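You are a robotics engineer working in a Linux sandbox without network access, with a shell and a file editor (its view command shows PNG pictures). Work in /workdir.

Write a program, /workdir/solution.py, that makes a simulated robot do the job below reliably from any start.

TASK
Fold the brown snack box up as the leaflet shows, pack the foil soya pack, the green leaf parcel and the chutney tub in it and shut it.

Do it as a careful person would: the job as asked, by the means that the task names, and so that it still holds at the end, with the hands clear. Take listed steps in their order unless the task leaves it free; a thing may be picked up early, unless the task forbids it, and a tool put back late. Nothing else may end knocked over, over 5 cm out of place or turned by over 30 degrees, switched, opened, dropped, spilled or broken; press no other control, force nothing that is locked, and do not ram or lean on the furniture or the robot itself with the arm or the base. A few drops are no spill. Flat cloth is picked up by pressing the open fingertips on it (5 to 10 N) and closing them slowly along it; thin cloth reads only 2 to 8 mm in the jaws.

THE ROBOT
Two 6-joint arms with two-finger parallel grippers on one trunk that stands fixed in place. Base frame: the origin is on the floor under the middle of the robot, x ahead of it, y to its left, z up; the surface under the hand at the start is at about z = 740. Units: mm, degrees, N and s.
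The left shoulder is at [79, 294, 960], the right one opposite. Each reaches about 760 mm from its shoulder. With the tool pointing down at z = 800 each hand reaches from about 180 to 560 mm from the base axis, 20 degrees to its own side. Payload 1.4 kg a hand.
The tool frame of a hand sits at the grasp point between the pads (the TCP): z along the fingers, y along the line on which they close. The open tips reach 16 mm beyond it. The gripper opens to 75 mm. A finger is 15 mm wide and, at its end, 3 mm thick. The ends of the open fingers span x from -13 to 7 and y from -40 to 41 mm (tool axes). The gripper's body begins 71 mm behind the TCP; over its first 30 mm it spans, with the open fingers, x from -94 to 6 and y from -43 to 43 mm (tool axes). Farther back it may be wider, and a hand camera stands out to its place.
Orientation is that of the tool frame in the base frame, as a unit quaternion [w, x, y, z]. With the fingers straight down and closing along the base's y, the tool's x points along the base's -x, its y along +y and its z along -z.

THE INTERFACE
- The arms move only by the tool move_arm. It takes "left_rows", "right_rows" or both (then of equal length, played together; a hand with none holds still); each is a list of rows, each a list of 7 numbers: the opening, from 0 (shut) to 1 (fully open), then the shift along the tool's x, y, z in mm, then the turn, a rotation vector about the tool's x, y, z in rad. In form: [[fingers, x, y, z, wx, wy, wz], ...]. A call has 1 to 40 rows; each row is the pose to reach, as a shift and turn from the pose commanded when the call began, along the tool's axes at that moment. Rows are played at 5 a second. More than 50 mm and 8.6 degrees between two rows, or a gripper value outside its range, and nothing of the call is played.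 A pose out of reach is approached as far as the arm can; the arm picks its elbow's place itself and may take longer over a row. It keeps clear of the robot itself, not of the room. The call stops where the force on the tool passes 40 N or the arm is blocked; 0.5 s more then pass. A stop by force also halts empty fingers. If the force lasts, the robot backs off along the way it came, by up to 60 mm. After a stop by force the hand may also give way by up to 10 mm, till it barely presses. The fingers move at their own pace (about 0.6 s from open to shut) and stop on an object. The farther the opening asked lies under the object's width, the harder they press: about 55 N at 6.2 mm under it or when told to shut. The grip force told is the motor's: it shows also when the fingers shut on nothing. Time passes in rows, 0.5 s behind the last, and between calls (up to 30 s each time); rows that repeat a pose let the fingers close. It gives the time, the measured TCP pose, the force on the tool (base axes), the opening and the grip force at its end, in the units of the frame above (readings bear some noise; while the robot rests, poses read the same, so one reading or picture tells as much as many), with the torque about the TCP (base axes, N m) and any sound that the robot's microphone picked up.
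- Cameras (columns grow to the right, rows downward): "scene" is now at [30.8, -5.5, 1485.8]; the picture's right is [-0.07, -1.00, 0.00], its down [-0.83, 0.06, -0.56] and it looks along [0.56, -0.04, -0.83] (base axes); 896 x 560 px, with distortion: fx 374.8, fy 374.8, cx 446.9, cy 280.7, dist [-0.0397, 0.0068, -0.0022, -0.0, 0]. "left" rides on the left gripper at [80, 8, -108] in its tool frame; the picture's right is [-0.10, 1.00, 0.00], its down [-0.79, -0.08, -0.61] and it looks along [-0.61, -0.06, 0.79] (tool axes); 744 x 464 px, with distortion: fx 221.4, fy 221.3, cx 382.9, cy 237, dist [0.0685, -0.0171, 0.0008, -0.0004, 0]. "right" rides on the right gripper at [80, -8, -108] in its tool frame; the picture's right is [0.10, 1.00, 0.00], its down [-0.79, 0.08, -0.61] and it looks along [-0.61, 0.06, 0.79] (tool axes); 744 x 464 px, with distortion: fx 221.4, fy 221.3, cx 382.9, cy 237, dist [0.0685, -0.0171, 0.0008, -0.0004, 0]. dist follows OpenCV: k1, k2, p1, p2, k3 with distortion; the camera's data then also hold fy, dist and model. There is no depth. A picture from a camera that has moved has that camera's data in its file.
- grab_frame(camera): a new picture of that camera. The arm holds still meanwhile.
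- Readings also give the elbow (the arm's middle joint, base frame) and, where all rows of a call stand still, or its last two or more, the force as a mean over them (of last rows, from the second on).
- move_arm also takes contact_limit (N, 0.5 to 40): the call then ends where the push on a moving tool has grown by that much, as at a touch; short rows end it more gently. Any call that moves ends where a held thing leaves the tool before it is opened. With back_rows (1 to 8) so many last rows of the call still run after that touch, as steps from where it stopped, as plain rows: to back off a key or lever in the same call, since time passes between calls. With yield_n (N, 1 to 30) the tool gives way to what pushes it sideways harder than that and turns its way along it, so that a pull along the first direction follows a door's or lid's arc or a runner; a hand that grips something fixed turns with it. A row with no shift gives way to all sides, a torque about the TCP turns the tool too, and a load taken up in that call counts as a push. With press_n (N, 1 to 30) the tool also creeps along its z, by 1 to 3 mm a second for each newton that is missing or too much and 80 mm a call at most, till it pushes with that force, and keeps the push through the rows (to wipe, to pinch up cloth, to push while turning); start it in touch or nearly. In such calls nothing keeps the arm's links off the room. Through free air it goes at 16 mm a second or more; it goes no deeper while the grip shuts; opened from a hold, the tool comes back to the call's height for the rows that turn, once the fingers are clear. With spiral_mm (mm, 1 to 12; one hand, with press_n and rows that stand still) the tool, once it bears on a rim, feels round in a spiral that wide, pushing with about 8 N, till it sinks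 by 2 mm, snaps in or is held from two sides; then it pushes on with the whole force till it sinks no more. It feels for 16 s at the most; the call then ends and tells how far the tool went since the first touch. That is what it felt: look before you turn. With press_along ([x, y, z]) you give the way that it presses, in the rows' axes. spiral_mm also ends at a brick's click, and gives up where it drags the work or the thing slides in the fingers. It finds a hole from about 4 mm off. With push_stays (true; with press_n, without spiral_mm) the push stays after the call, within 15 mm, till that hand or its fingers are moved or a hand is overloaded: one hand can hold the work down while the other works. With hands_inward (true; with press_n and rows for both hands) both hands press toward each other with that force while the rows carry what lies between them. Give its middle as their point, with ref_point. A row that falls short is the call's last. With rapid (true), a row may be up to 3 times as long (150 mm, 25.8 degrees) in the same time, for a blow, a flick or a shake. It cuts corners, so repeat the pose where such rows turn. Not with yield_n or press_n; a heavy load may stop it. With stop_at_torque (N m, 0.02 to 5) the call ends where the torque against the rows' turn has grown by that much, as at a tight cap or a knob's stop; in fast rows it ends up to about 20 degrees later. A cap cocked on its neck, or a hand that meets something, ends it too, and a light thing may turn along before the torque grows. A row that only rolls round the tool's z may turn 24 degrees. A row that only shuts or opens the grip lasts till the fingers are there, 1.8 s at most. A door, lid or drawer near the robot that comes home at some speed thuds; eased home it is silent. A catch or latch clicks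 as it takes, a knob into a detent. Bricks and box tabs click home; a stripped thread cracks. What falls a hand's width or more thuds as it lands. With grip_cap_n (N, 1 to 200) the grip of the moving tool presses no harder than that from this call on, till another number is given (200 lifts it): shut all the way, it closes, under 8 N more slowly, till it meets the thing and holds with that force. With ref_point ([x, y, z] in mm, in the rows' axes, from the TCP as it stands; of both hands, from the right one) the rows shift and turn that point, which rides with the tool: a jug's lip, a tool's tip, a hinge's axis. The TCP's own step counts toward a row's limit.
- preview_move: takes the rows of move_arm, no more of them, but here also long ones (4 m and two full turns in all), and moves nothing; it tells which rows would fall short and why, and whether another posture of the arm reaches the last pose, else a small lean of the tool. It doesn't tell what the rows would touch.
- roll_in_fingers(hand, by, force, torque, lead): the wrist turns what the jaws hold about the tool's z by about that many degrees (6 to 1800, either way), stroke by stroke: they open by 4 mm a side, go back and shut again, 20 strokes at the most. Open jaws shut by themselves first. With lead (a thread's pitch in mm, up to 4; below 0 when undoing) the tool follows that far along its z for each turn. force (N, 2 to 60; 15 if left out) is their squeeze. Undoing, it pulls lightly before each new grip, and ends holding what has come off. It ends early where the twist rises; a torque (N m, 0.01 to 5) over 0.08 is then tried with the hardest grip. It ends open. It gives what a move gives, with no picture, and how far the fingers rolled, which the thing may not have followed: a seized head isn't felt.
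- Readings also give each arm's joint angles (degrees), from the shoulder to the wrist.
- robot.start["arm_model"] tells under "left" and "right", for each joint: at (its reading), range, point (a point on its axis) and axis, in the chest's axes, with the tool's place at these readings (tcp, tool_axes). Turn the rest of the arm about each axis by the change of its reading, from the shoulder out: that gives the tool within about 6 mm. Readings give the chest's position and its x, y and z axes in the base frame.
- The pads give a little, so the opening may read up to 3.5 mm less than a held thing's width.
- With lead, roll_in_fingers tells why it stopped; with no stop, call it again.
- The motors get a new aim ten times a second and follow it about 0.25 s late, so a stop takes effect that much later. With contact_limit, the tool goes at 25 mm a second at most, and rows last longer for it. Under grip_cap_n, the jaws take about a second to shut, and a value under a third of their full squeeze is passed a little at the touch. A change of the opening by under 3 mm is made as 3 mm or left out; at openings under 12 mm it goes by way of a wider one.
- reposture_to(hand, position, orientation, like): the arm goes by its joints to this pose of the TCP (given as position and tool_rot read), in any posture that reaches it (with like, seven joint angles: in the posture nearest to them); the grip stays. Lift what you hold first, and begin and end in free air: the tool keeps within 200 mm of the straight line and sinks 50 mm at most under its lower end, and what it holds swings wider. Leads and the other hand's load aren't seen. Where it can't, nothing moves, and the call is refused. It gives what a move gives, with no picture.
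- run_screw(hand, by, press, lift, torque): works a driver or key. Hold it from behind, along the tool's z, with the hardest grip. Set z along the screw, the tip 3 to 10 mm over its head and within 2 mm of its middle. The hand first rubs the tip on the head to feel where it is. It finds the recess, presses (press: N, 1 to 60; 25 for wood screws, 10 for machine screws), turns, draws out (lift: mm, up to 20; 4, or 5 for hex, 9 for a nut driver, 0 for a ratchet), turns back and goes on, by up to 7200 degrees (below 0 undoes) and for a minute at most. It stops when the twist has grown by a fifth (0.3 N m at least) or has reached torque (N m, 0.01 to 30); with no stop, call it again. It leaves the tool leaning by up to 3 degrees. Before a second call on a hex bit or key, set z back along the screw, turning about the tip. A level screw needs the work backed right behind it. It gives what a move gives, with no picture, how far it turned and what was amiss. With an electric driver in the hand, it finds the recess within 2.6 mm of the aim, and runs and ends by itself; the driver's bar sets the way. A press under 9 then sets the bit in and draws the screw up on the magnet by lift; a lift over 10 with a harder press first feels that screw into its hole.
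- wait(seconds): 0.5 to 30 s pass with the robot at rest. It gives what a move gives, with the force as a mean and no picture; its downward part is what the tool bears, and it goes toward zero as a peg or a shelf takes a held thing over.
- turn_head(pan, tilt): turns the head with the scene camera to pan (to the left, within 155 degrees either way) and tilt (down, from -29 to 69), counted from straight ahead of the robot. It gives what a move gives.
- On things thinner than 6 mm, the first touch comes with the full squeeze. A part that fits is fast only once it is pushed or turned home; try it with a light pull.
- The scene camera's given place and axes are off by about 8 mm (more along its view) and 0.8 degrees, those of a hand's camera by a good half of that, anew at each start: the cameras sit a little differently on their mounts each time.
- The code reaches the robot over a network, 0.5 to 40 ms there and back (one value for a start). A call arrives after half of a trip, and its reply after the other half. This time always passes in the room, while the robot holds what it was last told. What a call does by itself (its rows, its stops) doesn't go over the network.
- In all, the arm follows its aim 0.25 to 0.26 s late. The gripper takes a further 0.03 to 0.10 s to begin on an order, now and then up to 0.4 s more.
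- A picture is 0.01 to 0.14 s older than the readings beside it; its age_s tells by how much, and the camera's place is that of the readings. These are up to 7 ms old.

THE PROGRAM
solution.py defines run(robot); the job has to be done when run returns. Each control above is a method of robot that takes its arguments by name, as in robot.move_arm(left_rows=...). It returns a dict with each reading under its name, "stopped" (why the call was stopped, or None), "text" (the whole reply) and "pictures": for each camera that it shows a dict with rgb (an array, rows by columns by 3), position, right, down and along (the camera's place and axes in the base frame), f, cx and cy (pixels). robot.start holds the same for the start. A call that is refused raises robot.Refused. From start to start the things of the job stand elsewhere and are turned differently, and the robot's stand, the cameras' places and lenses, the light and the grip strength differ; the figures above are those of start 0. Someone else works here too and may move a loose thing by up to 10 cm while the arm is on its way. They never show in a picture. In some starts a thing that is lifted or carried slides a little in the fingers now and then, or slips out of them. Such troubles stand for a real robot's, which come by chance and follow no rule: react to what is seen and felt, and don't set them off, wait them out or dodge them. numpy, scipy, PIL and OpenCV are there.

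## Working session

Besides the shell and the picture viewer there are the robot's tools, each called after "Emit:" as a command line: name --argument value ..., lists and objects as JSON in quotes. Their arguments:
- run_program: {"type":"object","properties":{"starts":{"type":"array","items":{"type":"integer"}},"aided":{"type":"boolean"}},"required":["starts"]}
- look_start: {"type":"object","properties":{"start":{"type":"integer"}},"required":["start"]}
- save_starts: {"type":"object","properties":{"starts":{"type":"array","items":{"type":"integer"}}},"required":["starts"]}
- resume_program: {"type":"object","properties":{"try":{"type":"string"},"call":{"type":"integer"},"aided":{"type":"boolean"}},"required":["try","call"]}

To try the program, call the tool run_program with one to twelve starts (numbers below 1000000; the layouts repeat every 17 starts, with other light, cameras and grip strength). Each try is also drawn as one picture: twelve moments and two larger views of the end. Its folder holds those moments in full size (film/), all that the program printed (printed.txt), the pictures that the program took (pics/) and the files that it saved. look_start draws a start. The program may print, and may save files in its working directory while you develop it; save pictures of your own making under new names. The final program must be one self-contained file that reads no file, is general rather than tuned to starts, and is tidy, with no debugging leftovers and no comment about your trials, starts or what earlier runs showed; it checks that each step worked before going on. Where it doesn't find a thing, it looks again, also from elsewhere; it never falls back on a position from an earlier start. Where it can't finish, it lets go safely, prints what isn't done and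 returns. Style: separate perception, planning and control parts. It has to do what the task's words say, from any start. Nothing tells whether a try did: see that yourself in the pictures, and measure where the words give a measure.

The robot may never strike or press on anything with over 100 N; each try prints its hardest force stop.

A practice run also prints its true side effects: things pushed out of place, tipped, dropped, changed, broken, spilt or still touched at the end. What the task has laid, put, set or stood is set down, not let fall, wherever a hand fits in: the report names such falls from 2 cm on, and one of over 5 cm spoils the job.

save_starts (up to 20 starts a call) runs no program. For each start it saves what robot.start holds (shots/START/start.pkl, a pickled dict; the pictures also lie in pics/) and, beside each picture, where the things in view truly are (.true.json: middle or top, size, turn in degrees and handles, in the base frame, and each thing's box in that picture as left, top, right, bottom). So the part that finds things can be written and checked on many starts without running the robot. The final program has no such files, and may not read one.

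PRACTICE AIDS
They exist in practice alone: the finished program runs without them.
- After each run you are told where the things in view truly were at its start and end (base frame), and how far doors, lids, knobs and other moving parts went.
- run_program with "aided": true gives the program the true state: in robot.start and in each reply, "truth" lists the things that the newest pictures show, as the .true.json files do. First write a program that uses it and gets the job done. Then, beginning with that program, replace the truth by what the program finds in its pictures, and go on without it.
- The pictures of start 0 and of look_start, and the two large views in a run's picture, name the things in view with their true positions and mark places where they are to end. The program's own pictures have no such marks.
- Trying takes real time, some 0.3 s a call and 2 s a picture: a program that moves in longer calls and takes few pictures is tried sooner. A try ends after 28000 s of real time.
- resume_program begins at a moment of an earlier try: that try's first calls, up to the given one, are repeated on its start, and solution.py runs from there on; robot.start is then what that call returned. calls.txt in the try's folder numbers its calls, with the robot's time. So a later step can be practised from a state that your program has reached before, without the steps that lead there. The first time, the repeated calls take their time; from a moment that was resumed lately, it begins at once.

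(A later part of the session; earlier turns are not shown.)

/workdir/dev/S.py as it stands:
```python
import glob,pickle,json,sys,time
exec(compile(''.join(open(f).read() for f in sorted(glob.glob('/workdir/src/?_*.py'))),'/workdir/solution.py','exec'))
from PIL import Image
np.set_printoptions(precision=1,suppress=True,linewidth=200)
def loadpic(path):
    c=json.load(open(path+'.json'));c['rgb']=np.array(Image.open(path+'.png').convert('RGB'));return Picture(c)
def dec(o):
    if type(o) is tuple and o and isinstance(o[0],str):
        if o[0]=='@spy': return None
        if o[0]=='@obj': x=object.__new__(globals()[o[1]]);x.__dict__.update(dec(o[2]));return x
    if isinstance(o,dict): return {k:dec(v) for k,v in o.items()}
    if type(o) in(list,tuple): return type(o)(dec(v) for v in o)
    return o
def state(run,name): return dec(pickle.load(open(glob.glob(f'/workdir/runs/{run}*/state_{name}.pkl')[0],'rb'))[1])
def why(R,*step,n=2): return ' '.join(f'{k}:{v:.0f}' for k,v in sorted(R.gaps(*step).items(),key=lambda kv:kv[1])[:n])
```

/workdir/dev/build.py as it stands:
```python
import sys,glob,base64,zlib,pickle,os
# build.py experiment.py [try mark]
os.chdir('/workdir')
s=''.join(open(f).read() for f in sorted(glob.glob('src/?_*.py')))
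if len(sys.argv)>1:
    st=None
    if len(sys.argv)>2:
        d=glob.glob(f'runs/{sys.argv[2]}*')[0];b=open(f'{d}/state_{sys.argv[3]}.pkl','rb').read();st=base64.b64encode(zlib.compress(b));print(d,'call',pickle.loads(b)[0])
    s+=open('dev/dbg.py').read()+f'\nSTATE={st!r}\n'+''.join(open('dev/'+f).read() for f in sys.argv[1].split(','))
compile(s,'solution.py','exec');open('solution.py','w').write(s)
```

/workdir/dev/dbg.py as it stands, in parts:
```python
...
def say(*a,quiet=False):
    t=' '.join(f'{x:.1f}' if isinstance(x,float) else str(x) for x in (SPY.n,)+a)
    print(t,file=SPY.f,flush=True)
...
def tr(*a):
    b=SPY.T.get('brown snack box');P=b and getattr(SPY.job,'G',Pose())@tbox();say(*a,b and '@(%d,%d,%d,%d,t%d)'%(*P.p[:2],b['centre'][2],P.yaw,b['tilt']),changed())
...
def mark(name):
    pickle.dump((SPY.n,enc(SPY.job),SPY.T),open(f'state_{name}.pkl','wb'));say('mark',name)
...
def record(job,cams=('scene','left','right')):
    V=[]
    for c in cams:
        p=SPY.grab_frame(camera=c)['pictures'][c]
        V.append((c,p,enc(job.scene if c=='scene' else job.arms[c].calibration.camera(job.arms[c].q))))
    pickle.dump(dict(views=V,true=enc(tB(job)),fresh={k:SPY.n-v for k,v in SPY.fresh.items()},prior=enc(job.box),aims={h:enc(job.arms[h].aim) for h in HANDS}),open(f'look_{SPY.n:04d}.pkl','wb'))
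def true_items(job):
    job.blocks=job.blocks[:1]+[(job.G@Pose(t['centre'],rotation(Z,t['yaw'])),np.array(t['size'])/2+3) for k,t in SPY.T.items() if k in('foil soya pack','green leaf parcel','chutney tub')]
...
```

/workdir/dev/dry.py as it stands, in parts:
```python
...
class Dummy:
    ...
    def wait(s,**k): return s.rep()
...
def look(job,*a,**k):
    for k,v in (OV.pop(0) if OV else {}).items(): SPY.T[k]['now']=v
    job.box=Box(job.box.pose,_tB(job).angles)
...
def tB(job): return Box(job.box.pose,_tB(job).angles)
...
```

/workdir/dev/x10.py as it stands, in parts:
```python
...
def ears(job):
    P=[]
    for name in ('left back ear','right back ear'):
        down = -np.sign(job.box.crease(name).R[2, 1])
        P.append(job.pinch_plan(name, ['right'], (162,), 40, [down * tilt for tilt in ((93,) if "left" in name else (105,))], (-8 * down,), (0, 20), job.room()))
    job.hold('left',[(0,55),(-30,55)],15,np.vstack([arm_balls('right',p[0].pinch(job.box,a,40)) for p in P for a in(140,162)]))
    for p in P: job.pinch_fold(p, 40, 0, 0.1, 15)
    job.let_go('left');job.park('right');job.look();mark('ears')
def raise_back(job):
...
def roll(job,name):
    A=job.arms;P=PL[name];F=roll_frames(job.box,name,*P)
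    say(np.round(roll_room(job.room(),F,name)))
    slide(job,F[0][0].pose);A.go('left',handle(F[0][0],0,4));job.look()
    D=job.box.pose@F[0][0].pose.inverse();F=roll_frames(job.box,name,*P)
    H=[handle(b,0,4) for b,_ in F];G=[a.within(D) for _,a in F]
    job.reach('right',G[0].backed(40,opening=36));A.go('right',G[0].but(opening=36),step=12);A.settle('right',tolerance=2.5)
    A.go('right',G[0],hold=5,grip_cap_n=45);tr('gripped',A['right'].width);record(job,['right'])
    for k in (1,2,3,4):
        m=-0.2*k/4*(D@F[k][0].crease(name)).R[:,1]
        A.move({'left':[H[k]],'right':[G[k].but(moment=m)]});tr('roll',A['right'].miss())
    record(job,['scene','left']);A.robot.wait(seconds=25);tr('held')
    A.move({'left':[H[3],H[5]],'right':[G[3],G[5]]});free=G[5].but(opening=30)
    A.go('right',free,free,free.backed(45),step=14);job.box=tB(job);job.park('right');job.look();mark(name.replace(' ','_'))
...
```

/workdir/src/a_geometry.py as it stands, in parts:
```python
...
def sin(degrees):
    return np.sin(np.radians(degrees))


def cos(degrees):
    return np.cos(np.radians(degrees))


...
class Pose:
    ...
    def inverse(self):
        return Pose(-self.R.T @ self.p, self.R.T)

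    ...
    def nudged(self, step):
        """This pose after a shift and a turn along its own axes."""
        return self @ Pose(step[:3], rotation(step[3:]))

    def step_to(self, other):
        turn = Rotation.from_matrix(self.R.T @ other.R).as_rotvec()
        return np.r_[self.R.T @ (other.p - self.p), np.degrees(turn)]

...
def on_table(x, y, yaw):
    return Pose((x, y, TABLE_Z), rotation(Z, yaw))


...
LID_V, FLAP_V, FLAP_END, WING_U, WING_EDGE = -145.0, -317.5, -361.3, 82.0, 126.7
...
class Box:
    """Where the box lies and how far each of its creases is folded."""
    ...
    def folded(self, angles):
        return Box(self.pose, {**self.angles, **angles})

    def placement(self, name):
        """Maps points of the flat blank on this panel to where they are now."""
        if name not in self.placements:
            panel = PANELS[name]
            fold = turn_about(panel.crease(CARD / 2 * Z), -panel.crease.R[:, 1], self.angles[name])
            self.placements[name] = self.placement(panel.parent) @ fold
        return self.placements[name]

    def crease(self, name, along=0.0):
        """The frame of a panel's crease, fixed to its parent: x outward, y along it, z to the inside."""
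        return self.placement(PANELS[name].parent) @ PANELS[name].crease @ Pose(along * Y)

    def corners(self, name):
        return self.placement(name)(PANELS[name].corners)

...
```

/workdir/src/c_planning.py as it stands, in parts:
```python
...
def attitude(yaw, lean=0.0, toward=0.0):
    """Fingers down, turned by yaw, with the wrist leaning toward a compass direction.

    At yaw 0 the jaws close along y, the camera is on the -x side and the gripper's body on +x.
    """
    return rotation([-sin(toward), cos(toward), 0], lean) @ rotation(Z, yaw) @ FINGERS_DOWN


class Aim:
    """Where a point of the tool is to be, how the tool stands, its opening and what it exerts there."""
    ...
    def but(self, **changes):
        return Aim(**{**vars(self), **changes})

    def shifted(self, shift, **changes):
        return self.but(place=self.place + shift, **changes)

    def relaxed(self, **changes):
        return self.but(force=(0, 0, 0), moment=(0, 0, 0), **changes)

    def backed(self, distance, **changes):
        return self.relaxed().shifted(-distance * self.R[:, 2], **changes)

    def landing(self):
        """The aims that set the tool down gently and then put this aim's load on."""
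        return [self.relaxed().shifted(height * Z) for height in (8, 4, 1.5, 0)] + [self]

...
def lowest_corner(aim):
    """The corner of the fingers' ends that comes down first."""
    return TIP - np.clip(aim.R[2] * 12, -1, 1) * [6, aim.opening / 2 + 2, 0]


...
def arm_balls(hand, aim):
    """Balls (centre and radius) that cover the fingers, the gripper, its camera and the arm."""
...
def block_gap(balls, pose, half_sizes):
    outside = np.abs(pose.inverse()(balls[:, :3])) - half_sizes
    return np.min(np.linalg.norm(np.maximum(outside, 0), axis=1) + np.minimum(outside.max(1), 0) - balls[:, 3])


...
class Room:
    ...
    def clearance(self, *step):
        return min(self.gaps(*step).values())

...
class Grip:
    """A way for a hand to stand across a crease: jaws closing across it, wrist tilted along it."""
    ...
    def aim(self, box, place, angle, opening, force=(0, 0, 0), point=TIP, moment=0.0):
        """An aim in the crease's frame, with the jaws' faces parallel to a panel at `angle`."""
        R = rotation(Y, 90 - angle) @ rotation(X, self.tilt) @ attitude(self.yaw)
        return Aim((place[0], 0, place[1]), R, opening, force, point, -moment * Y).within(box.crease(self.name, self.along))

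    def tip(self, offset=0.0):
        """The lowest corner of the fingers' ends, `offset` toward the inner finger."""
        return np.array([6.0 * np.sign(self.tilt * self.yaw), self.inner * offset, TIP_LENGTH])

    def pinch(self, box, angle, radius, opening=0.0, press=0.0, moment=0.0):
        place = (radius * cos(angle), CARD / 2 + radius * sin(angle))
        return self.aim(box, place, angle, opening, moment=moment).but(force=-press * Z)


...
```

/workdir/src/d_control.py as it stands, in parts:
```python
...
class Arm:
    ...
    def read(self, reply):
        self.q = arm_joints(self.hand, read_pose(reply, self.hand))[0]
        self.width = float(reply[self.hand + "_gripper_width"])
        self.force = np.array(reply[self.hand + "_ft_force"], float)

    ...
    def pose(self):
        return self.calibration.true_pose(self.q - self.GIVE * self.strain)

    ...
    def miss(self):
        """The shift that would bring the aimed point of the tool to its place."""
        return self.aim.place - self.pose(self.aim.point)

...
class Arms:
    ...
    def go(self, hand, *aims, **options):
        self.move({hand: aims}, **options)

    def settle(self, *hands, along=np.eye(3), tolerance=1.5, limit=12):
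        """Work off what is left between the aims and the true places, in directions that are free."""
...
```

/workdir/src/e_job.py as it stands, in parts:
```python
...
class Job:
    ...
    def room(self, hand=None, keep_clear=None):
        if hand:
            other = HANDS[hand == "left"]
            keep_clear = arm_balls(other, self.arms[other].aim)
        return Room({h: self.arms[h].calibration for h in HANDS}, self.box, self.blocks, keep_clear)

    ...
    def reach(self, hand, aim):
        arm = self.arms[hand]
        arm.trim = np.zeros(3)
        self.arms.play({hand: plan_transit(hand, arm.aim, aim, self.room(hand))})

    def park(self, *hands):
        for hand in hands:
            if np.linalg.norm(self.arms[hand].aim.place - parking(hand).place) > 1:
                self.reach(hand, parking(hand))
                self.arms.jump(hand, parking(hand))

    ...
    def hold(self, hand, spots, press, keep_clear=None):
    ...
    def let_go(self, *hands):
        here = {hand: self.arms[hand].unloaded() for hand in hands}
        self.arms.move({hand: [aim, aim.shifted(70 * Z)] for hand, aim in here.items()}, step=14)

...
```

```bash
cd /workdir/dev; python - <<'E'
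s=open('x10.py').read()
a=s.index("    job.hold('left'");b=s.index("    for p in P: job.pinch")
s=s[:a]+"""    aim=Aim(job.box.pose((-30,87,56)),attitude(82+180,45,82),14,-12*Z);aim=aim.but(point=lowest_corner(aim))
    job.reach('left',aim.relaxed().shifted(40*Z));job.arms.settle('left');job.arms.go('left',*aim.landing(),step=14)
"""+s[b:]
open('x10.py','w').write(s)
E
python build.py lidlib.py,x10.py 050 locked; python dry.py LBE=90 RBE=90 , BW=50 , LW=88 , RW=88 , FL=90 | head -5
```

```text
runs/050_start6 call 276
280 pinch right left back ear y90 t-93 a8 79.0 162
288 pinch right right back ear y90 t105 a-8 83.0 162
299 mark ears
305 right back wall y90 t0 a0
320 mark back
```

Emit:
resume_program --try "050_start6" --call 276 --aided true

```text
start 6: the program ran to its end; ended at 650 s after 52 calls; force stops 0; side effects: snack box front is still touched; snack box inner is still touched; picture: runs/054_start6/film.png
truly, at the start (base frame, mm): brown snack box middle [414.0, -35.0, 741.0], turned 146.0 degrees; foil soya pack middle [343.0, 250.0, 750.0], turned 120.0 degrees; brown snack box inside top [413.0, -37.0, 743.0], turned 146.0 degrees; green leaf parcel middle [519.0, 263.0, 750.0], turned 127.0 degrees; chutney tub middle [639.0, 199.0, 750.0], turned -158.0 degrees; brown snack box right back ear middle [254.0, -69.0, 741.0], turned to 0.0 degrees (shut 90.0, open 0.0); brown snack box right side middle [321.0, 29.0, 741.0], turned to 0.0 degrees (shut 90.0, open 0.0); brown snack box back wall middle [347.0, -133.0, 741.0], turned to -0.0 degrees (shut 90.0, open 0.0); brown snack box right lid wing middle [197.0, -171.0, 741.0], turned to 0.0 degrees (shut 90.0, open 0.0); brown snack box right front ear middle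 [387.0, 126.0, 741.0], turned to -0.0 degrees (shut 90.0, open 0.0); brown snack box lid middle [284.0, -226.0, 741.0], turned to -0.0 degrees (shut 90.0, open 0.0); brown snack box left back ear middle [441.0, -196.0, 741.0], turned to 0.0 degrees (shut 90.0, open 0.0); brown snack box front wall middle [481.0, 62.0, 741.0], turned to -0.0 degrees (shut 90.0, open 0.0); brown snack box left side middle [507.0, -99.0, 741.0], turned to -0.0 degrees (shut 90.0, open 0.0); brown snack box left lid wing middle [366.0, -287.0, 741.0], turned to 0.0 degrees (shut 90.0, open 0.0); brown snack box wall top middle [498.0, 87.0, 741.0], turned to -0.0 degrees (shut 90.0, open 0.0)
truly, at the end (base frame, mm): brown snack box middle [394.0, -22.0, 741.0], turned 169.0 degrees; foil soya pack middle [410.0, 276.0, 750.0], turned 120.0 degrees; brown snack box inside top [394.0, -23.0, 743.0], turned 169.0 degrees; green leaf parcel middle [519.0, 263.0, 750.0], turned 127.0 degrees; chutney tub middle [639.0, 199.0, 750.0], turned -158.0 degrees; brown snack box front wall middle [412.0, 68.0, 768.0], turned to 90.3 degrees (shut 90.0, open 0.0); brown snack box inner wall middle [411.0, 62.0, 769.0], turned to 99.4 degrees (shut 90.0, open 0.0); brown snack box wall top middle [411.0, 65.0, 795.0], turned to 81.1 degrees (shut 90.0, open 0.0); brown snack box left front ear middle [468.0, 54.0, 769.0], turned to 89.8 degrees (shut 90.0, open 0.0); brown snack box left side middle [479.0, -39.0, 768.0], turned to 88.9 degrees (shut 90.0, open 0.0); brown snack box right side middle [309.0, -4.0, 768.0], turned to 88.9 degrees (shut 90.0, open 0.0); brown snack box left back ear middle [433.0, -120.0, 769.0], turned to 89.2 degrees (shut 90.0, open 0.0); brown snack box right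 back ear middle [320.0, -96.0, 769.0], turned to 90.7 degrees (shut 90.0, open 0.0); brown snack box back wall middle [371.0, -135.0, 752.0], turned to 23.3 degrees (shut 90.0, open 0.0); brown snack box lid flap middle [332.0, -331.0, 848.0], turned to 1.4 degrees (shut 90.0, open 0.0); brown snack box right lid wing middle [250.0, -218.0, 802.0], turned to 0.0 degrees (shut 90.0, open 0.0)
truly, parts that move: brown snack box right back ear turns from 90 (shut) to 0 (open) degrees: 0 at the start, 0 to 160.7 on the way, 90.7 at the end; brown snack box right side turns from 90 (shut) to 0 (open) degrees: 0 at the start, 0 to 89.8 on the way, 88.9 at the end; brown snack box back wall turns from 90 (shut) to 0 (open) degrees: -0 at the start, -0.9 to 79.7 on the way, 23.3 at the end; brown snack box right lid wing turns from 90 (shut) to 0 (open) degrees: 0 at the start, 0 to 0 on the way, 0 at the end; brown snack box right front ear turns from 90 (shut) to 0 (open) degrees: -0 at the start, -0 to 89.6 on the way, 89.6 at the end; brown snack box lid turns from 90 (shut) to 0 (open) degrees: -0 at the start, -1 to 16.3 on the way, 2.5 at the end; brown snack box left back ear turns from 90 (shut) to 0 (open) degrees: 0 at the start, 0 to 155.8 on the way, 89.2 at the end; brown snack box front wall turns from 90 (shut) to 0 (open) degrees: -0 at the start, -0 to 90.4 on the way, 90.3 at the end
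```

```bash
bash /workdir/dev/L
```

```text
/workdir/runs/054_start6
281 pinch right left back ear y90 t-93 a8 79.0 162
284 gripped 2.3 @(398,-14,741,-8,t0) RS=90 LS=90 RFE=90 LFE=90 RBE=83 LBE=79 FW=90 WT=82 IW=97
285 peak [ 6.9 -0.2  2.8] [ 0.1 -0.3 -0.8] @(397,-15,742,-9,t0) LBE=156
291 look @(396,-15,742,-10,t0) LBE=89
291 pinch right right back ear y90 t105 a-8 83.0 162
294 gripped 2.1 @(396,-16,742,-9,t0) 
295 peak [0.1 4.3 0.5] [ 0.  -3.7  1.3] @(396,-16,742,-9,t0) RBE=160
301 look @(396,-16,742,-10,t0) RBE=91
306 look @(396,-16,742,-10,t0) 
306 mark ears
312 right back wall y90 t0 a0
316 tilted [323.0, -355.0, 775.0] @(396,-12,754,-11,t6) IW=99
319 sweep @(399,-10,742,-11,t0) LID=15 FL=2
320 sweep @(399,-10,742,-10,t0) 
321 sweep @(399,-10,741,-10,t0) 
322 sweep @(399,-10,741,-10,t0) LID=16
323 sweep @(399,-10,741,-10,t0) BW=80 LID=15
328 look @(399,-11,741,-10,t0) BW=23 LID=2
328 mark back
328 AssertionError() ['experiment:ears(job);raise_back(job)', "raise_back:A.go('right',W[-2],W[-3],W[-4],W[-5].backed(50),step=14);job"]
328 end @(399,-11,741,-10,t0) 
328 mark end
```

```bash
cd /workdir/dev; cat > lidlib.py <<'E'
from scipy.optimize import differential_evolution
DOUBLE=['front wall','wall top','inner wall','left front ear','right front ear']
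def handle(box,opening=0,press=0,tilt=0,along=-20):
    return Grip('left','front wall',-90,tilt,along).aim(box,(-3.5,14),90,opening,(0,0,-press))
def search(score,bounds,rounds=30):
    r=differential_evolution(lambda x:-score(*x),bounds,seed=0,popsize=5,maxiter=rounds,polish=False,tol=0)
    return r.x,-r.fun
def roll_frames(box,name,yaw,tilt,along,x,y,th,turn,lead,lean,peak,radius=35):
    g=Grip('right',name,yaw,tilt,along);rest=box.angles[name];bw=box.angles['back wall'];out=[]
    for s,back in ((0,0),(.25,.25),(.5,.5),(.75,.75),(1,1),((88-rest-lead)/(peak-rest-lead),0)):
        a=rest+lead+s*(peak-rest-lead)
        b=Box(on_table(x,y,th+s*turn),{**box.angles,name:a,'back wall':bw+back*lean});out.append((b,g.pinch(b,a,radius)))
    return out
def roll_room(R,frames,name,stop=-1e9):
    c=[]
    for k in (4,0,5,2,3,1):
        b,aim=frames[k]
        P=np.vstack([b.corners(n) for n in('flap','right wing','left wing')]);c.append(block_gap(np.c_[P,P[:,0]*0+10],*R.STAND))
        h=handle(b,10);R.other_arm=None
        if k in(0,4): c.append(R.clearance('left',h,Box(b.pose),()))
        R.other_arm=arm_balls('left',h)
        c.append(R.clearance('right',aim,b.folded({'flap':b.angles['flap']-15*(name!='flap')}),[name,'lid']))
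        if k in(0,5): c.append(R.clearance('right',aim.backed(35,opening=30),b,[name]))
        if min(c)<stop: return [min(c)-10]
    return c
def plan_roll(R,box,name,ys=(-90,30),xs=(350,420)):
    best=[]
    up=np.sign(box.crease(name).R[2,1])
    for yaw in (90,-90):
        def score(*p):
            return min(min(roll_room(R,roll_frames(box,name,yaw,*p),name,-15)),14)+0.9*(p[-1]-158)-abs(p[-2])/20-abs(p[-3])/15-abs(p[-4])/20
        B=[(-35,35),(-40,40)] if name=='flap' else [sorted((up*35,-up*95)),sorted((up*25,up*40))]
        x,s=search(score,B+[xs,ys,(-70,50),(-50,50),(0,40),(-20,55),(135,158)])
        best.append((s,yaw,x));print('   ',round(s),yaw,x)
    return max(best,key=lambda b:b[0])
E
cat > t8.py <<'E'
from S import *
exec(open('lidlib.py').read())
j=state('054','back');R=j.room();R.blocks=[]
for bw in map(float,sys.argv[1:]):
  b=j.box.folded({'back wall':bw})
  for n in('right wing','left wing','flap'):
    t=time.time();s,yaw,x=plan_roll(R,b,n);print(bw,n,round(s,1),yaw,x,round(min(roll_room(R,roll_frames(b,n,yaw,*x),n))),round(time.time()-t));b=b.folded({n:88})
E
export OMP_NUM_THREADS=1; python t8.py 23 > /tmp/a & python t8.py 38 >/tmp/b; wait; cat /tmp/a /tmp/b
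```

```text
    5 90 [-23.3  38.7 383.2 -16.   25.4 -43.1  18.  -11.2 154.7]
    -30 -90 [ -4.4  36.3 390.3  12.6 -34.9  -0.2  35.1  -0.  156.6]
23.0 right wing 5.5 90 [-23.3  38.7 383.2 -16.   25.4 -43.1  18.  -11.2 154.7] 12 11
    4 90 [ 63.3 -38.2 393.3  23.6 -26.    1.3  25.6  27.  150.4]
    -1 -90 [ 56.  -36.1 358.1   2.8 -21.   10.6  39.4   5.7 152.9]
23.0 left wing 3.9 90 [ 63.3 -38.2 393.3  23.6 -26.    1.3  25.6  27.  150.4] 14 14
    8 90 [ 11.7 -16.4 407.4   3.4   7.8  22.9  18.3  -7.  154.8]
    -30 -90 [ 19.5 -32.2 400.9 -12.2 -28.5  18.5  27.7  -7.5 157. ]
23.0 flap 8.4 90 [ 11.7 -16.4 407.4   3.4   7.8  22.9  18.3  -7.  154.8] 14 12
    1 90 [-52.   34.8 401.9 -10.3  15.4 -27.5   7.8 -18.8 151.7]
    2 -90 [-59.   32.8 382.6  28.5  -7.3  -6.4  39.    1.4 154.4]
38.0 right wing 1.6 -90 [-59.   32.8 382.6  28.5  -7.3  -6.4  39.    1.4 154.4] 8 9
    5 90 [ 69.1 -37.  381.7  12.6 -25.4  -0.5   0.2  -1.2 148.2]
    -26 -90 [ 70.1 -38.4 364.9 -19.   11.   -1.1   5.  -16.2 157.8]
38.0 left wing 5.1 90 [ 69.1 -37.  381.7  12.6 -25.4  -0.5   0.2  -1.2 148.2] 14 14
    8 90 [ 24.4  -1.2 400.1   6.8  12.8  18.9   6.4 -18.4 153.5]
    -29 -90 [ 32.7 -24.7 384.1 -60.5   0.2 -18.8   4.5 -14.3 157.8]
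38.0 flap 7.7 90 [ 24.4  -1.2 400.1   6.8  12.8  18.9   6.4 -18.4 153.5] 14 11
```

```bash
cd /workdir/dev; python - <<'E'
s=open('x10.py').read()
import re
s=re.sub(r"PL=.*","PL={'right wing':(90,-23,38,383,-16,25,-43,18,-8,155),'left wing':(90,60,-38,385,20,-29,0,26,27,153),'flap':(90,12,-16,405,0,8,22,18,-7,155)}",s,1)
s=s.replace("    ears(job);raise_back(job)\n","").replace("opening=36","opening=44")
open('x10.py','w').write(s)
E
python build.py lidlib.py,x10.py 054 back; python dry.py , LW=88 , RW=88 , FL=90
```

```text
runs/054_start6 call 328
328 [ 10.  24.  11. -19.  24.  38.  19. -19.  61.  70.  -6.  61.   1.  58. -13.  61.]
348 mark left_wing
348 [ 52.  27.   9. 188.  73.  38.  14. 148.  59.  56. 149.  59. 104.  35. 161.  37.]
367 mark right_wing
367 [248.  72.  13. 183.  56.  36.  17. 214.  73.  74. 215.  73. 231.  63. 199.  66.]
386 mark flap
386 mark end
<stdin>:3: DeprecationWarning: 'count' is passed as positional argument
```

```bash
cd /workdir/dev; sed -i "s/(90,60,-38,385,20,-29,0,26,27,153)/(90,62,-38,397,24,-26,0,26,27,152)/" x10.py; python build.py lidlib.py,x10.py 054 back; python dry.py , LW=88 , RW=88 , FL=90 | head -1
```

```text
runs/054_start6 call 328
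328 [29. 20. 12.  3. 20. 32. 13.  3. 60. 81. 14. 60. 21. 57.  8. 59.]
```

Emit:
resume_program --try "054_start6" --call 328 --aided true

```text
start 6: the program ran to its end; ended at 815 s after 72 calls; force stops 0; side effects: snack box front is still touched; snack box inner is still touched; picture: runs/055_start6/film.png
truly, at the start (base frame, mm): brown snack box middle [414.0, -35.0, 741.0], turned 146.0 degrees; foil soya pack middle [343.0, 250.0, 750.0], turned 120.0 degrees; brown snack box inside top [413.0, -37.0, 743.0], turned 146.0 degrees; green leaf parcel middle [519.0, 263.0, 750.0], turned 127.0 degrees; chutney tub middle [639.0, 199.0, 750.0], turned -158.0 degrees; brown snack box right back ear middle [254.0, -69.0, 741.0], turned to 0.0 degrees (shut 90.0, open 0.0); brown snack box right side middle [321.0, 29.0, 741.0], turned to 0.0 degrees (shut 90.0, open 0.0); brown snack box back wall middle [347.0, -133.0, 741.0], turned to -0.0 degrees (shut 90.0, open 0.0); brown snack box right lid wing middle [197.0, -171.0, 741.0], turned to 0.0 degrees (shut 90.0, open 0.0); brown snack box right front ear middle [387.0, 126.0, 741.0], turned to -0.0 degrees (shut 90.0, open 0.0); brown snack box lid middle [284.0, -226.0, 741.0], turned to -0.0 degrees (shut 90.0, open 0.0); brown snack box left back ear middle [441.0, -196.0, 741.0], turned to 0.0 degrees (shut 90.0, open 0.0); brown snack box front wall middle [481.0, 62.0, 741.0], turned to -0.0 degrees (shut 90.0, open 0.0); brown snack box left side middle [507.0, -99.0, 741.0], turned to -0.0 degrees (shut 90.0, open 0.0); brown snack box left lid wing middle [366.0, -287.0, 741.0], turned to 0.0 degrees (shut 90.0, open 0.0); brown snack box wall top middle [498.0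, 87.0, 741.0], turned to -0.0 degrees (shut 90.0, open 0.0)
truly, at the end (base frame, mm): brown snack box middle [402.0, -11.0, 742.0], turned -162.0 degrees; foil soya pack middle [410.0, 276.0, 750.0], turned 120.0 degrees; brown snack box inside top [403.0, -13.0, 743.0], turned -162.0 degrees; green leaf parcel middle [519.0, 263.0, 750.0], turned 127.0 degrees; chutney tub middle [639.0, 199.0, 750.0], turned -158.0 degrees; brown snack box front wall middle [373.0, 76.0, 768.0], turned to 90.3 degrees (shut 90.0, open 0.0); brown snack box inner wall middle [375.0, 70.0, 769.0], turned to 100.5 degrees (shut 90.0, open 0.0); brown snack box wall top middle [375.0, 72.0, 795.0], turned to 79.9 degrees (shut 90.0, open 0.0); brown snack box left side middle [485.0, 16.0, 768.0], turned to 88.8 degrees (shut 90.0, open 0.0); brown snack box right side middle [320.0, -38.0, 768.0], turned to 88.8 degrees (shut 90.0, open 0.0); brown snack box left back ear middle [485.0, -77.0, 769.0], turned to 89.2 degrees (shut 90.0, open 0.0); brown snack box right back ear middle [375.0, -112.0, 769.0], turned to 90.7 degrees (shut 90.0, open 0.0); brown snack box back wall middle [439.0, -121.0, 752.0], turned to 23.1 degrees (shut 90.0, open 0.0); brown snack box lid middle [471.0, -218.0, 800.0], turned to 2.7 degrees (shut 90.0, open 0.0); brown snack box left lid wing middle [547.0, -187.0, 820.0], turned to 88.8 degrees (shut 90.0, open 0.0); brown snack box right lid wing middle [390.0, -239.0, 820.0], turned to 87.5 degrees (shut 90.0, open 0.0)
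truly, parts that move: brown snack box right back ear turns from 90 (shut) to 0 (open) degrees: 0 at the start, 0 to 160.7 on the way, 90.7 at the end; brown snack box right side turns from 90 (shut) to 0 (open) degrees: 0 at the start, 0 to 89.8 on the way, 88.8 at the end; brown snack box back wall turns from 90 (shut) to 0 (open) degrees: -0 at the start, -0.9 to 79.7 on the way, 23.1 at the end; brown snack box right lid wing turns from 90 (shut) to 0 (open) degrees: 0 at the start, 0 to 154.3 on the way, 87.5 at the end; brown snack box right front ear turns from 90 (shut) to 0 (open) degrees: -0 at the start, -0 to 89.8 on the way, 89.6 at the end; brown snack box lid turns from 90 (shut) to 0 (open) degrees: -0 at the start, -1 to 16.3 on the way, 2.7 at the end; brown snack box left back ear turns from 90 (shut) to 0 (open) degrees: 0 at the start, 0 to 155.8 on the way, 89.2 at the end; brown snack box front wall turns from 90 (shut) to 0 (open) degrees: -0 at the start, -0 to 90.4 on the way, 90.3 at the end
```

```bash
bash /workdir/dev/L
```

```text
/workdir/runs/055_start6
328 [29. 20. 12.  3. 20. 32. 13.  3. 60. 81. 14. 60. 21. 57.  8. 59.]
336 look @(399,25,741,-25,t0) RS=89 LS=89 RFE=90 LFE=90 RBE=91 LBE=89 FW=90 WT=80 IW=100 BW=22 LID=2
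339 gripped 2.1 @(399,25,741,-25,t0) BW=24 LW=24
341 roll [ 2.2 -0.6  2.1] @(398,25,741,-25,t0) LW=56
342 roll [1.4 1.4 3. ] @(398,25,742,-25,t0) LW=88
343 roll [2.6 2.3 2.2] @(397,25,741,-26,t0) LID=4 LW=121
344 roll [3.4 4.1 2.6] @(396,26,741,-26,t0) LID=6 LW=152 FL=-4
347 held @(396,26,741,-26,t0) 
353 look @(398,25,741,-25,t0) BW=27 LID=2 LW=89 FL=-1
353 mark left_wing
353 [ 53.  27.   6. 187.  73.  35.  11. 148.  57.  51. 149.  59. 105.  27. 160.  36.]
360 look @(385,-15,745,24,t1) BW=24
363 gripped 2.1 @(384,-14,744,24,t1) RW=18
365 roll [-0.1 -2.6 -0.5] @(386,-15,743,13,t1) RW=50
366 roll [ 0.1 -1.6  0. ] @(385,-14,743,2,t1) LID=0 RW=85
367 roll [-2.5 -1.9  0.7] @(384,-12,743,-7,t1) BW=19 RW=119
368 roll [-2.  -0.2  0.4] @(384,-15,743,-18,t1) RW=154
371 held @(384,-15,742,-18,t1) 
377 look @(388,-18,741,1,t0) BW=24 RW=88
377 mark right_wing
377 [248.  72.  13. 183.  56.  31.  12. 215.  73.  74. 215.  73. 231.  64. 199.  64.]
383 look @(406,1,742,7,t0) 
386 gripped 2.1 @(407,0,742,7,t0) LID=3 FL=15
388 roll [-1.3 -2.  -0.4] @(408,0,741,12,t0) FL=49
389 roll [ 0.7 -2.3 -1.6] @(408,0,741,18,t0) FL=84
390 roll [ 0.4 -0.2 -1.8] @(410,0,741,23,t0) FL=119
391 roll [ 1.1  0.7 -1.1] @(409,0,741,29,t0) BW=16 FL=154
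394 held @(408,0,741,29,t0) 
400 look @(407,0,742,18,t0) BW=23 FL=88
400 mark flap
400 end @(407,0,742,18,t0) 
400 mark end
```

```bash
cd /workdir/dev; cat > x11.py <<'E'
Job.look=true_look
exec_slide=None
def slide(job,goal):
    box=job.box
    job.arms.go('left',*[handle(Box(box.pose.nudged(s*box.pose.step_to(goal)),box.angles)) for s in np.linspace(0,1,7)[1:]],step=12,turn=4)
    job.arms.settle('left',along=[X,Y]);job.box=Box(goal,box.angles)
def on_lid(g,box,bw,lid,r,angle,push=0):
    face=box.crease('back wall',g.along).inverse()@box.folded({'back wall':bw,'lid':lid}).placement('lid')
    return g.aim(box,face((0,LID_V-r,0))[::2],angle,0,face.R@[0,0,push],g.tip(2))
def experiment(job):
    A=job.arms;job.box=box=tB(job);true_items(job)
    g=Grip('right','back wall',90,0,0)
    W=[g.aim(box,(240,60),45,0),on_lid(g,box,18,0,150,45),on_lid(g,box,45,5,145,45),on_lid(g,box,70,8,135,50),on_lid(g,box,90,12,130,60,1),on_lid(g,box,90,28,130,70,1)]
    say([round(job.room('right').clearance('right',a,Box(box.pose),())) for a in W])
    A.go('right',A['right'].aim.but(opening=0),grip_cap_n=200);job.reach('right',W[0])
    for a in W[1:]: A.go('right',a,step=14);tr('sweep')
    h=handle(box,40);A.go('left',h,h,h,h.shifted(45*Z),h.shifted(70*Z+box.pose.R@[0,60,0]),step=14);record(job);tr('free');mark('up')
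    box=tB(job)
    for l in (36,42,48,54,60,66,72,78,84,90):
        A.go('right',on_lid(g,box,90,l,130,min(90,42+l),1.5),step=8);tr('close',l,A['right'].miss())
    record(job);mark('down')
    for p in (5,10,18):
        A.go('right',on_lid(g,box,90,90,130,90,p),hold=3);tr('press',p,A['right'].miss())
    record(job);mark('pressed')
    job.let_go('right');tr('off');A.robot.wait(seconds=5);job.box=tB(job);job.park('right');job.look();mark('shut')
E
python build.py lidlib.py,x11.py 055 flap; python dry.py
```

```text
runs/055_start6 call 400
400 [-146, -141, -125, 3, 24, 27]
411 mark up
424 mark down
430 mark pressed
434 mark shut
434 mark end
```

```bash
cd /workdir/dev; cat > t9.py <<'E'
from S import *
exec(open('lidlib.py').read());true_look=None;exec(open('x11.py').read())
j=state('055','flap');R=j.room()
for th in (18,0):
  box=Box(on_table(405,0,th),j.box.angles)
  for yaw in (90,-90):
   for t in (0,20,-20):
    g=Grip('right','back wall',yaw,t,0)
    W=[g.aim(box,(240,60),45,0),on_lid(g,box,18,0,150,45),on_lid(g,box,45,5,145,45),on_lid(g,box,70,8,135,50),on_lid(g,box,90,12,130,60,1),on_lid(g,box,90,48,130,90,1),on_lid(g,box,90,90,130,90,1)]
    print(th,yaw,t,[why(R,'right',a,Box(box.pose),(),n=1) for a in W])
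E
python t9.py
```

```text
18 90 0 ['reach:-145', 'reach:-123', 'reach:-117', 'reach:8', 'reach:27', 'reach:13', 'reach:29']
18 90 20 ['reach:39', 'things:60', 'reach:59', 'reach:80', 'reach:93', 'reach:76', 'command:68']
18 90 -20 ['reach:-184', 'reach:-166', 'reach:-179', 'reach:-174', 'reach:-160', 'reach:-151', 'reach:-138']
18 -90 0 ['reach:-133', 'reach:-143', 'reach:-160', 'reach:-197', 'reach:-227', 'reach:-180', 'reach:-171']
18 -90 20 ['reach:-149', 'reach:-165', 'reach:-190', 'reach:-231', 'reach:-199', 'reach:-174', 'reach:-165']
18 -90 -20 ['reach:-176', 'reach:-152', 'reach:-154', 'reach:-173', 'reach:-212', 'reach:-190', 'reach:-182']
0 90 0 ['reach:40', 'reach:56', 'reach:47', 'reach:60', 'reach:64', 'reach:16', 'reach:27']
0 90 20 ['reach:72', 'reach:72', 'reach:75', 'reach:98', 'reach:116', 'reach:66', 'command:73']
0 90 -20 ['reach:-114', 'reach:0', 'reach:-111', 'reach:-3', 'reach:2', 'reach:-148', 'reach:-129']
0 -90 0 ['reach:-149', 'reach:-166', 'reach:-195', 'reach:-215', 'reach:-176', 'reach:-141', 'reach:-135']
0 -90 20 ['reach:-170', 'reach:-197', 'reach:-225', 'reach:-175', 'reach:-149', 'reach:-132', 'reach:-125']
0 -90 -20 ['reach:-140', 'reach:-149', 'reach:-168', 'reach:-210', 'reach:-209', 'reach:-156', 'reach:-150']
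```

```bash
cd /workdir/dev; sed -i "s/g=Grip('right','back wall',90,0,0)/g=Grip('right','back wall',90,20,0)/" x11.py; python build.py lidlib.py,x11.py 055 flap; python dry.py | head -1
```

```text
runs/055_start6 call 400
400 [33, 50, 55, 77, 89, 57]
```

Emit:
resume_program --try "055_start6" --call 400 --aided true

```text
start 6: the program ran to its end; ended at 835 s after 13 calls; force stops 0; side effects: snack box lid is still touched; snack box left dust is still touched; picture: runs/056_start6/film.png
truly, at the start (base frame, mm): brown snack box middle [414.0, -35.0, 741.0], turned 146.0 degrees; foil soya pack middle [343.0, 250.0, 750.0], turned 120.0 degrees; brown snack box inside top [413.0, -37.0, 743.0], turned 146.0 degrees; green leaf parcel middle [519.0, 263.0, 750.0], turned 127.0 degrees; chutney tub middle [639.0, 199.0, 750.0], turned -158.0 degrees; brown snack box right back ear middle [254.0, -69.0, 741.0], turned to 0.0 degrees (shut 90.0, open 0.0); brown snack box right side middle [321.0, 29.0, 741.0], turned to 0.0 degrees (shut 90.0, open 0.0); brown snack box back wall middle [347.0, -133.0, 741.0], turned to -0.0 degrees (shut 90.0, open 0.0); brown snack box right lid wing middle [197.0, -171.0, 741.0], turned to 0.0 degrees (shut 90.0, open 0.0); brown snack box right front ear middle [387.0, 126.0, 741.0], turned to -0.0 degrees (shut 90.0, open 0.0); brown snack box lid middle [284.0, -226.0, 741.0], turned to -0.0 degrees (shut 90.0, open 0.0); brown snack box left back ear middle [441.0, -196.0, 741.0], turned to 0.0 degrees (shut 90.0, open 0.0); brown snack box front wall middle [481.0, 62.0, 741.0], turned to -0.0 degrees (shut 90.0, open 0.0); brown snack box left side middle [507.0, -99.0, 741.0], turned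 to -0.0 degrees (shut 90.0, open 0.0); brown snack box left lid wing middle [366.0, -287.0, 741.0], turned to 0.0 degrees (shut 90.0, open 0.0); brown snack box wall top middle [498.0, 87.0, 741.0], turned to -0.0 degrees (shut 90.0, open 0.0)
truly, at the end (base frame, mm): brown snack box middle [364.0, 124.0, 742.0], turned -171.0 degrees; foil soya pack middle [410.0, 286.0, 750.0], turned 119.0 degrees; brown snack box inside top [364.0, 123.0, 743.0], turned -171.0 degrees; green leaf parcel middle [519.0, 263.0, 750.0], turned 127.0 degrees; chutney tub middle [639.0, 199.0, 750.0], turned -158.0 degrees; brown snack box lid middle [376.0, 45.0, 880.0], turned to 14.6 degrees (shut 90.0, open 0.0); brown snack box lid flap middle [371.0, 82.0, 961.0], turned to 88.4 degrees (shut 90.0, open 0.0); brown snack box left lid wing middle [455.0, 79.0, 879.0], turned to 88.7 degrees (shut 90.0, open 0.0); brown snack box wall top middle [350.0, 212.0, 795.0], turned to 78.8 degrees (shut 90.0, open 0.0); brown snack box right lid wing middle [291.0, 53.0, 879.0], turned to 87.5 degrees (shut 90.0, open 0.0); brown snack box left side middle [450.0, 138.0, 768.0], turned to 88.8 degrees (shut 90.0, open 0.0); brown snack box inner wall middle [351.0, 208.0, 770.0], turned to 100.3 degrees (shut 90.0, open 0.0); brown snack box front wall middle [350.0, 215.0, 768.0], turned to 89.6 degrees (shut 90.0, open 0.0); brown snack box right side middle [278.0, 111.0, 768.0], turned to 88.8 degrees (shut 90.0, open 0.0); brown snack box back wall middle [378.0, 32.0, 768.0], turned to 85.8 degrees (shut 90.0, open 0.0); brown snack box left back ear middle [435.0, 46.0, 769.0], turned to 90.1 degrees (shut 90.0, open 0.0)
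truly, parts that move: brown snack box right back ear turns from 90 (shut) to 0 (open) degrees: 0 at the start, 0 to 90.7 on the way, 90.7 at the end; brown snack box right side turns from 90 (shut) to 0 (open) degrees: 0 at the start, 0 to 88.9 on the way, 88.8 at the end; brown snack box back wall turns from 90 (shut) to 0 (open) degrees: -0 at the start, -0 to 90.5 on the way, 85.8 at the end; brown snack box right lid wing turns from 90 (shut) to 0 (open) degrees: 0 at the start, 0 to 154.3 on the way, 87.5 at the end; brown snack box right front ear turns from 90 (shut) to 0 (open) degrees: -0 at the start, -0 to 89.6 on the way, 89.6 at the end; brown snack box lid turns from 90 (shut) to 0 (open) degrees: -0 at the start, -0.4 to 25.5 on the way, 14.6 at the end; brown snack box left back ear turns from 90 (shut) to 0 (open) degrees: 0 at the start, 0 to 90.1 on the way, 90.1 at the end; brown snack box front wall turns from 90 (shut) to 0 (open) degrees: -0 at the start, -0 to 90.3 on the way, 89.6 at the end
```

```bash
bash /workdir/dev/L
```

```text
/workdir/runs/056_start6
400 [33, 50, 55, 77, 89, 57]
403 sweep @(407,0,741,18,t0) RS=89 LS=89 RFE=90 LFE=90 RBE=91 LBE=89 FW=90 WT=80 IW=100 BW=23 LID=3 RW=88 LW=89 FL=88
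404 sweep @(407,0,741,18,t0) BW=45 LID=6
405 sweep @(407,0,742,18,t0) BW=68 LID=9
406 sweep @(407,0,741,18,t0) BW=90 LID=12
407 sweep @(407,0,741,18,t0) LID=26
411 free @(385,69,742,16,t0) BW=76 LID=13
411 mark up
412 close 36 [ 5.2 -0.2  2. ] @(367,130,742,11,t0) BW=85
413 ! right hand out of reach, approached as far as the arm can row 2 (row 2: the arm would meet the other arm; short by 5.0 mm and 2.0 degrees)
413 Stopped('right hand out of reach, approached as far as the arm can') ["experiment:A.go('right',on_lid(g,box,90,l,130,min(90,42+l),1.5),step=8)", 'go:self.move({hand: aims}, **options)', 'move:self.play({hand: path[1:] + path[-1:] * hold for hand, path ', 'play:raise (Slipped if slipped else Stopped)(trouble)']
413 end @(367,134,742,9,t0) 
413 mark end
```

```bash
cd /workdir/dev; cat > x11.py <<'E'
Job.look=true_look
def slide(job,goal):
    box=job.box
    job.arms.go('left',*[handle(Box(box.pose.nudged(s*box.pose.step_to(goal)),box.angles)) for s in np.linspace(0,1,7)[1:]],step=12,turn=4)
    job.arms.settle('left',along=[X,Y]);job.box=Box(goal,box.angles)
def on_lid(g,box,bw,lid,back,angle,opening,push=0,down=0):
    face=box.crease('back wall',g.along).inverse()@box.folded({'back wall':bw,'lid':lid}).placement('lid')
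    return g.aim(box,face((0,FLAP_V+back,0))[::2],angle,opening,face.R@[0,0,push]-down*Z,g.tip(-opening/2))
def way(g,box):
    bw=box.angles['back wall']
    return [g.aim(box,(245*cos(bw)+20,200*sin(bw)-22),45,75,point=g.tip(-37.5))]+[on_lid(g,box,*k) for k in ((bw-5,0,26,45,75),(50,5,28,45,75),(75,9,28,55,75,.5),(90,14,28,65,70,1),(90,30,26,75,40,1))],[on_lid(g,box,*k) for k in ((90,36,26,81,39,0,2),(90,42,26,87,39,0,2),(90,50,26,95,39,0,1.5),(90,58,26,103,39,0,1.5),(88,68,26,110,37,0,1),(84,78,26,112,35,0,1),(84,83,26,114,35,0,1),(84,88,26,114,35,0,1),(90,86,26,100,50,0,2),(90,90,26,90,70,0,2))]
def experiment(job):
    A=job.arms;job.box=tB(job);true_items(job);slide(job,on_table(390,-30,0));box=job.box
    h=handle(box,40);A.go('left',h,h,h,h.shifted(14*Z),step=14);A.robot.wait(seconds=2);tr('alone');job.box=box=tB(job)
    h=handle(box,40).shifted(14*Z);A.go('left',h);A.settle('left');A.go('left',h.but(opening=0),hold=5,grip_cap_n=50);A.go('left',h.but(opening=0,force=-4*Z))
    g=Grip('right','back wall',90,10,0)
    W,V=way(g,box)
    say([round(job.room('right').clearance('right',a,Box(box.pose),())) for a in W],[round(job.room().clearance('right',a,Box(box.pose),())) for a in V])
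    job.reach('right',W[0])
    for a in W[1:]: A.go('right',a,step=14,grip_cap_n=10);tr('sweep')
    record(job);mark('held')
    A.go('left',h,h,h,h.shifted(35*Z),h.shifted(60*Z+box.pose.R@[0,60,0]),step=14);job.box=tB(job);job.park('left');tr('free');mark('up')
    for a in V: A.go('right',a,step=8);tr('close',A['right'].miss(),A['right'].width)
    record(job,['scene','right']);mark('down')
    for p in (5,10,18):
        A.go('right',V[-1].but(force=-p*Z),hold=3);tr('press',p,A['right'].miss())
    mark('pressed')
    job.let_go('right');tr('off');A.robot.wait(seconds=5);job.box=tB(job);job.park('right');job.look();mark('shut')
E
python build.py lidlib.py,x11.py 055 flap; python dry.py
```

```text
runs/055_start6 call 400
409 [57, 77, 67, 75, 27, -1] [54, 44, 28, 7, -121, -131, -130, -128, 20, 47]
418 mark held
421 mark up
433 mark down
436 mark pressed
440 mark shut
440 mark end
```

```bash
cd /workdir/dev; python - <<'E'
s=open('x11.py').read()
a=s.index(",[on_lid(g,box,*k) for k in ((90,36");b=s.index("def experiment")
s=s[:a]+""",[fork(g,box,*k) for k in ((54,0,2),(48,0,2),(40,0,1.5),(32,2,1.5),(24,7,1),(17,12,1),(12,12,1),(8,12,1))]+[on_lid(g,box,90,84,55,97,75,0,2),on_lid(g,box,90,90,45,90,75,0,2)]
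def fork(g,box,gape,tuck,down):
    angle=min(135-gape,105);s=26;k=gape+angle-90
    return on_lid(g,box,90,90-gape,s*cos(k)/sin(k),angle,s/sin(k)+2,0,down).shifted(box.pose.R@[0,-tuck,0])
"""+s[b:]
s=s.replace("90,10,0)\n","90,20,0)\n")
open('x11.py','w').write(s)
E
python build.py lidlib.py,x11.py 055 flap; python dry.py | head -1
```

```text
runs/055_start6 call 400
409 [72, 72, 76, 92, 33, 3] [77, 67, 52, 35, 37, 47, 53, 58, 57, 57]
```

Emit:
resume_program --try "055_start6" --call 400 --aided true

```text
start 6: the program ran to its end; ended at 875 s after 42 calls; force stops 0; side effects: none; picture: runs/057_start6/film.png
truly, at the start (base frame, mm): brown snack box middle [414.0, -35.0, 741.0], turned 146.0 degrees; foil soya pack middle [343.0, 250.0, 750.0], turned 120.0 degrees; brown snack box inside top [413.0, -37.0, 743.0], turned 146.0 degrees; green leaf parcel middle [519.0, 263.0, 750.0], turned 127.0 degrees; chutney tub middle [639.0, 199.0, 750.0], turned -158.0 degrees; brown snack box right back ear middle [254.0, -69.0, 741.0], turned to 0.0 degrees (shut 90.0, open 0.0); brown snack box right side middle [321.0, 29.0, 741.0], turned to 0.0 degrees (shut 90.0, open 0.0); brown snack box back wall middle [347.0, -133.0, 741.0], turned to -0.0 degrees (shut 90.0, open 0.0); brown snack box right lid wing middle [197.0, -171.0, 741.0], turned to 0.0 degrees (shut 90.0, open 0.0); brown snack box right front ear middle [387.0, 126.0, 741.0], turned to -0.0 degrees (shut 90.0, open 0.0); brown snack box lid middle [284.0, -226.0, 741.0], turned to -0.0 degrees (shut 90.0, open 0.0); brown snack box left back ear middle [441.0, -196.0, 741.0], turned to 0.0 degrees (shut 90.0, open 0.0); brown snack box front wall middle [481.0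, 62.0, 741.0], turned to -0.0 degrees (shut 90.0, open 0.0); brown snack box left side middle [507.0, -99.0, 741.0], turned to -0.0 degrees (shut 90.0, open 0.0); brown snack box left lid wing middle [366.0, -287.0, 741.0], turned to 0.0 degrees (shut 90.0, open 0.0); brown snack box wall top middle [498.0, 87.0, 741.0], turned to -0.0 degrees (shut 90.0, open 0.0)
truly, at the end (base frame, mm): brown snack box middle [396.0, -121.0, 741.0], turned 160.0 degrees; foil soya pack middle [410.0, 276.0, 750.0], turned 120.0 degrees; brown snack box inside top [395.0, -123.0, 743.0], turned 160.0 degrees; green leaf parcel middle [519.0, 263.0, 750.0], turned 127.0 degrees; chutney tub middle [639.0, 199.0, 750.0], turned -158.0 degrees; brown snack box lid flap middle [331.0, -301.0, 941.0], turned to 79.0 degrees (shut 90.0, open 0.0); brown snack box right lid wing middle [265.0, -239.0, 861.0], turned to 87.5 degrees (shut 90.0, open 0.0); brown snack box lid middle [338.0, -283.0, 849.0], turned to 31.6 degrees (shut 90.0, open 0.0); brown snack box left lid wing middle [421.0, -295.0, 861.0], turned to 88.7 degrees (shut 90.0, open 0.0); brown snack box back wall middle [357.0, -228.0, 756.0], turned to 33.5 degrees (shut 90.0, open 0.0); brown snack box right back ear middle [312.0, -185.0, 769.0], turned to 88.8 degrees (shut 90.0, open 0.0); brown snack box left back ear middle [420.0, -224.0, 769.0], turned to 89.0 degrees (shut 90.0, open 0.0); brown snack box right side middle [314.0, -91.0, 768.0], turned to 88.8 degrees (shut 90.0, open 0.0); brown snack box left side middle [478.0, -150.0, 768.0], turned to 88.8 degrees (shut 90.0, open 0.0)
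truly, parts that move: brown snack box right back ear turns from 90 (shut) to 0 (open) degrees: 0 at the start, 0 to 90.7 on the way, 88.8 at the end; brown snack box right side turns from 90 (shut) to 0 (open) degrees: 0 at the start, 0 to 88.8 on the way, 88.8 at the end; brown snack box back wall turns from 90 (shut) to 0 (open) degrees: -0 at the start, -0 to 90.5 on the way, 33.5 at the end; brown snack box right lid wing turns from 90 (shut) to 0 (open) degrees: 0 at the start, 0 to 87.5 on the way, 87.5 at the end; brown snack box right front ear turns from 90 (shut) to 0 (open) degrees: -0 at the start, -0 to 89.6 on the way, 89.6 at the end; brown snack box lid turns from 90 (shut) to 0 (open) degrees: -0 at the start, -0 to 78.9 on the way, 31.6 at the end; brown snack box left back ear turns from 90 (shut) to 0 (open) degrees: 0 at the start, 0 to 90.1 on the way, 89 at the end; brown snack box front wall turns from 90 (shut) to 0 (open) degrees: -0 at the start, -0 to 90.3 on the way, 89.6 at the end
```

```bash
bash /workdir/dev/L
```

```text
/workdir/runs/057_start6
403 alone @(390,-28,741,0,t0) RS=89 LS=89 RFE=90 LFE=90 RBE=91 LBE=89 FW=90 WT=79 IW=100 BW=22 LID=2 RW=88 LW=89 FL=88
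410 [72, 72, 77, 92, 33, 3] [77, 67, 51, 34, 37, 46, 52, 58, 57, 57]
412 sweep @(390,-29,741,-1,t0) IW=102 FL=94
413 sweep @(390,-29,741,-1,t0) LID=6
414 sweep @(390,-29,742,-1,t0) BW=74 LID=10
415 sweep @(390,-29,742,-1,t0) BW=90 LID=13
416 sweep @(390,-29,742,-1,t0) LID=29
419 mark held
422 free @(389,-22,742,-1,t0) LID=26
422 mark up
423 close [-0.6  0.1  0.6] 37.7 @(389,-20,741,-1,t0) LID=32 FL=103
424 close [-0.5  0.6  1.2] 38.0 @(389,-20,741,-1,t0) LID=38 FL=107
425 close [-0.7 -0.3 -0.1] 38.0 @(389,-20,741,-1,t0) LID=46
426 close [-0.8 -3.3 -1. ] 38.0 @(389,-20,741,-1,t0) LID=55
427 close [-1.  -5.4 -1.9] 42.9 @(389,-22,741,-1,t0) LID=62
428 close [ 0.4 -3.8  2.8] 51.0 @(388,-32,741,-1,t0) LID=72 FL=102
429 close [ 0.5 -4.4 -4.2] 59.0 @(388,-34,741,-1,t0) LID=75 FL=94
430 close [  0.6  -3.7 -11.9] 68.1 @(388,-35,741,0,t0) BW=86 LID=79 FL=90
431 close [  1.4  17.4 -14.3] 74.9 @(388,-35,741,0,t0) 
432 close [  1.7  26.5 -27.1] 74.9 @(388,-35,741,0,t0) BW=90 LID=75 FL=94
434 mark down
435 press 5 [  1.9  25.6 -26.6] @(388,-35,741,0,t0) 
436 press 10 [  1.9  25.5 -26.3] @(388,-35,741,0,t0) 
437 press 18 [  2.4  26.4 -25.4] @(388,-35,741,0,t0) IW=100 BW=86 LID=79 FL=90
437 mark pressed
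438 off @(388,-29,742,-1,t0) BW=80 LID=57
442 look @(403,-110,741,-19,t0) RBE=89 BW=34 LID=32 FL=79
442 mark shut
442 end @(403,-110,741,-19,t0) 
442 mark end
```

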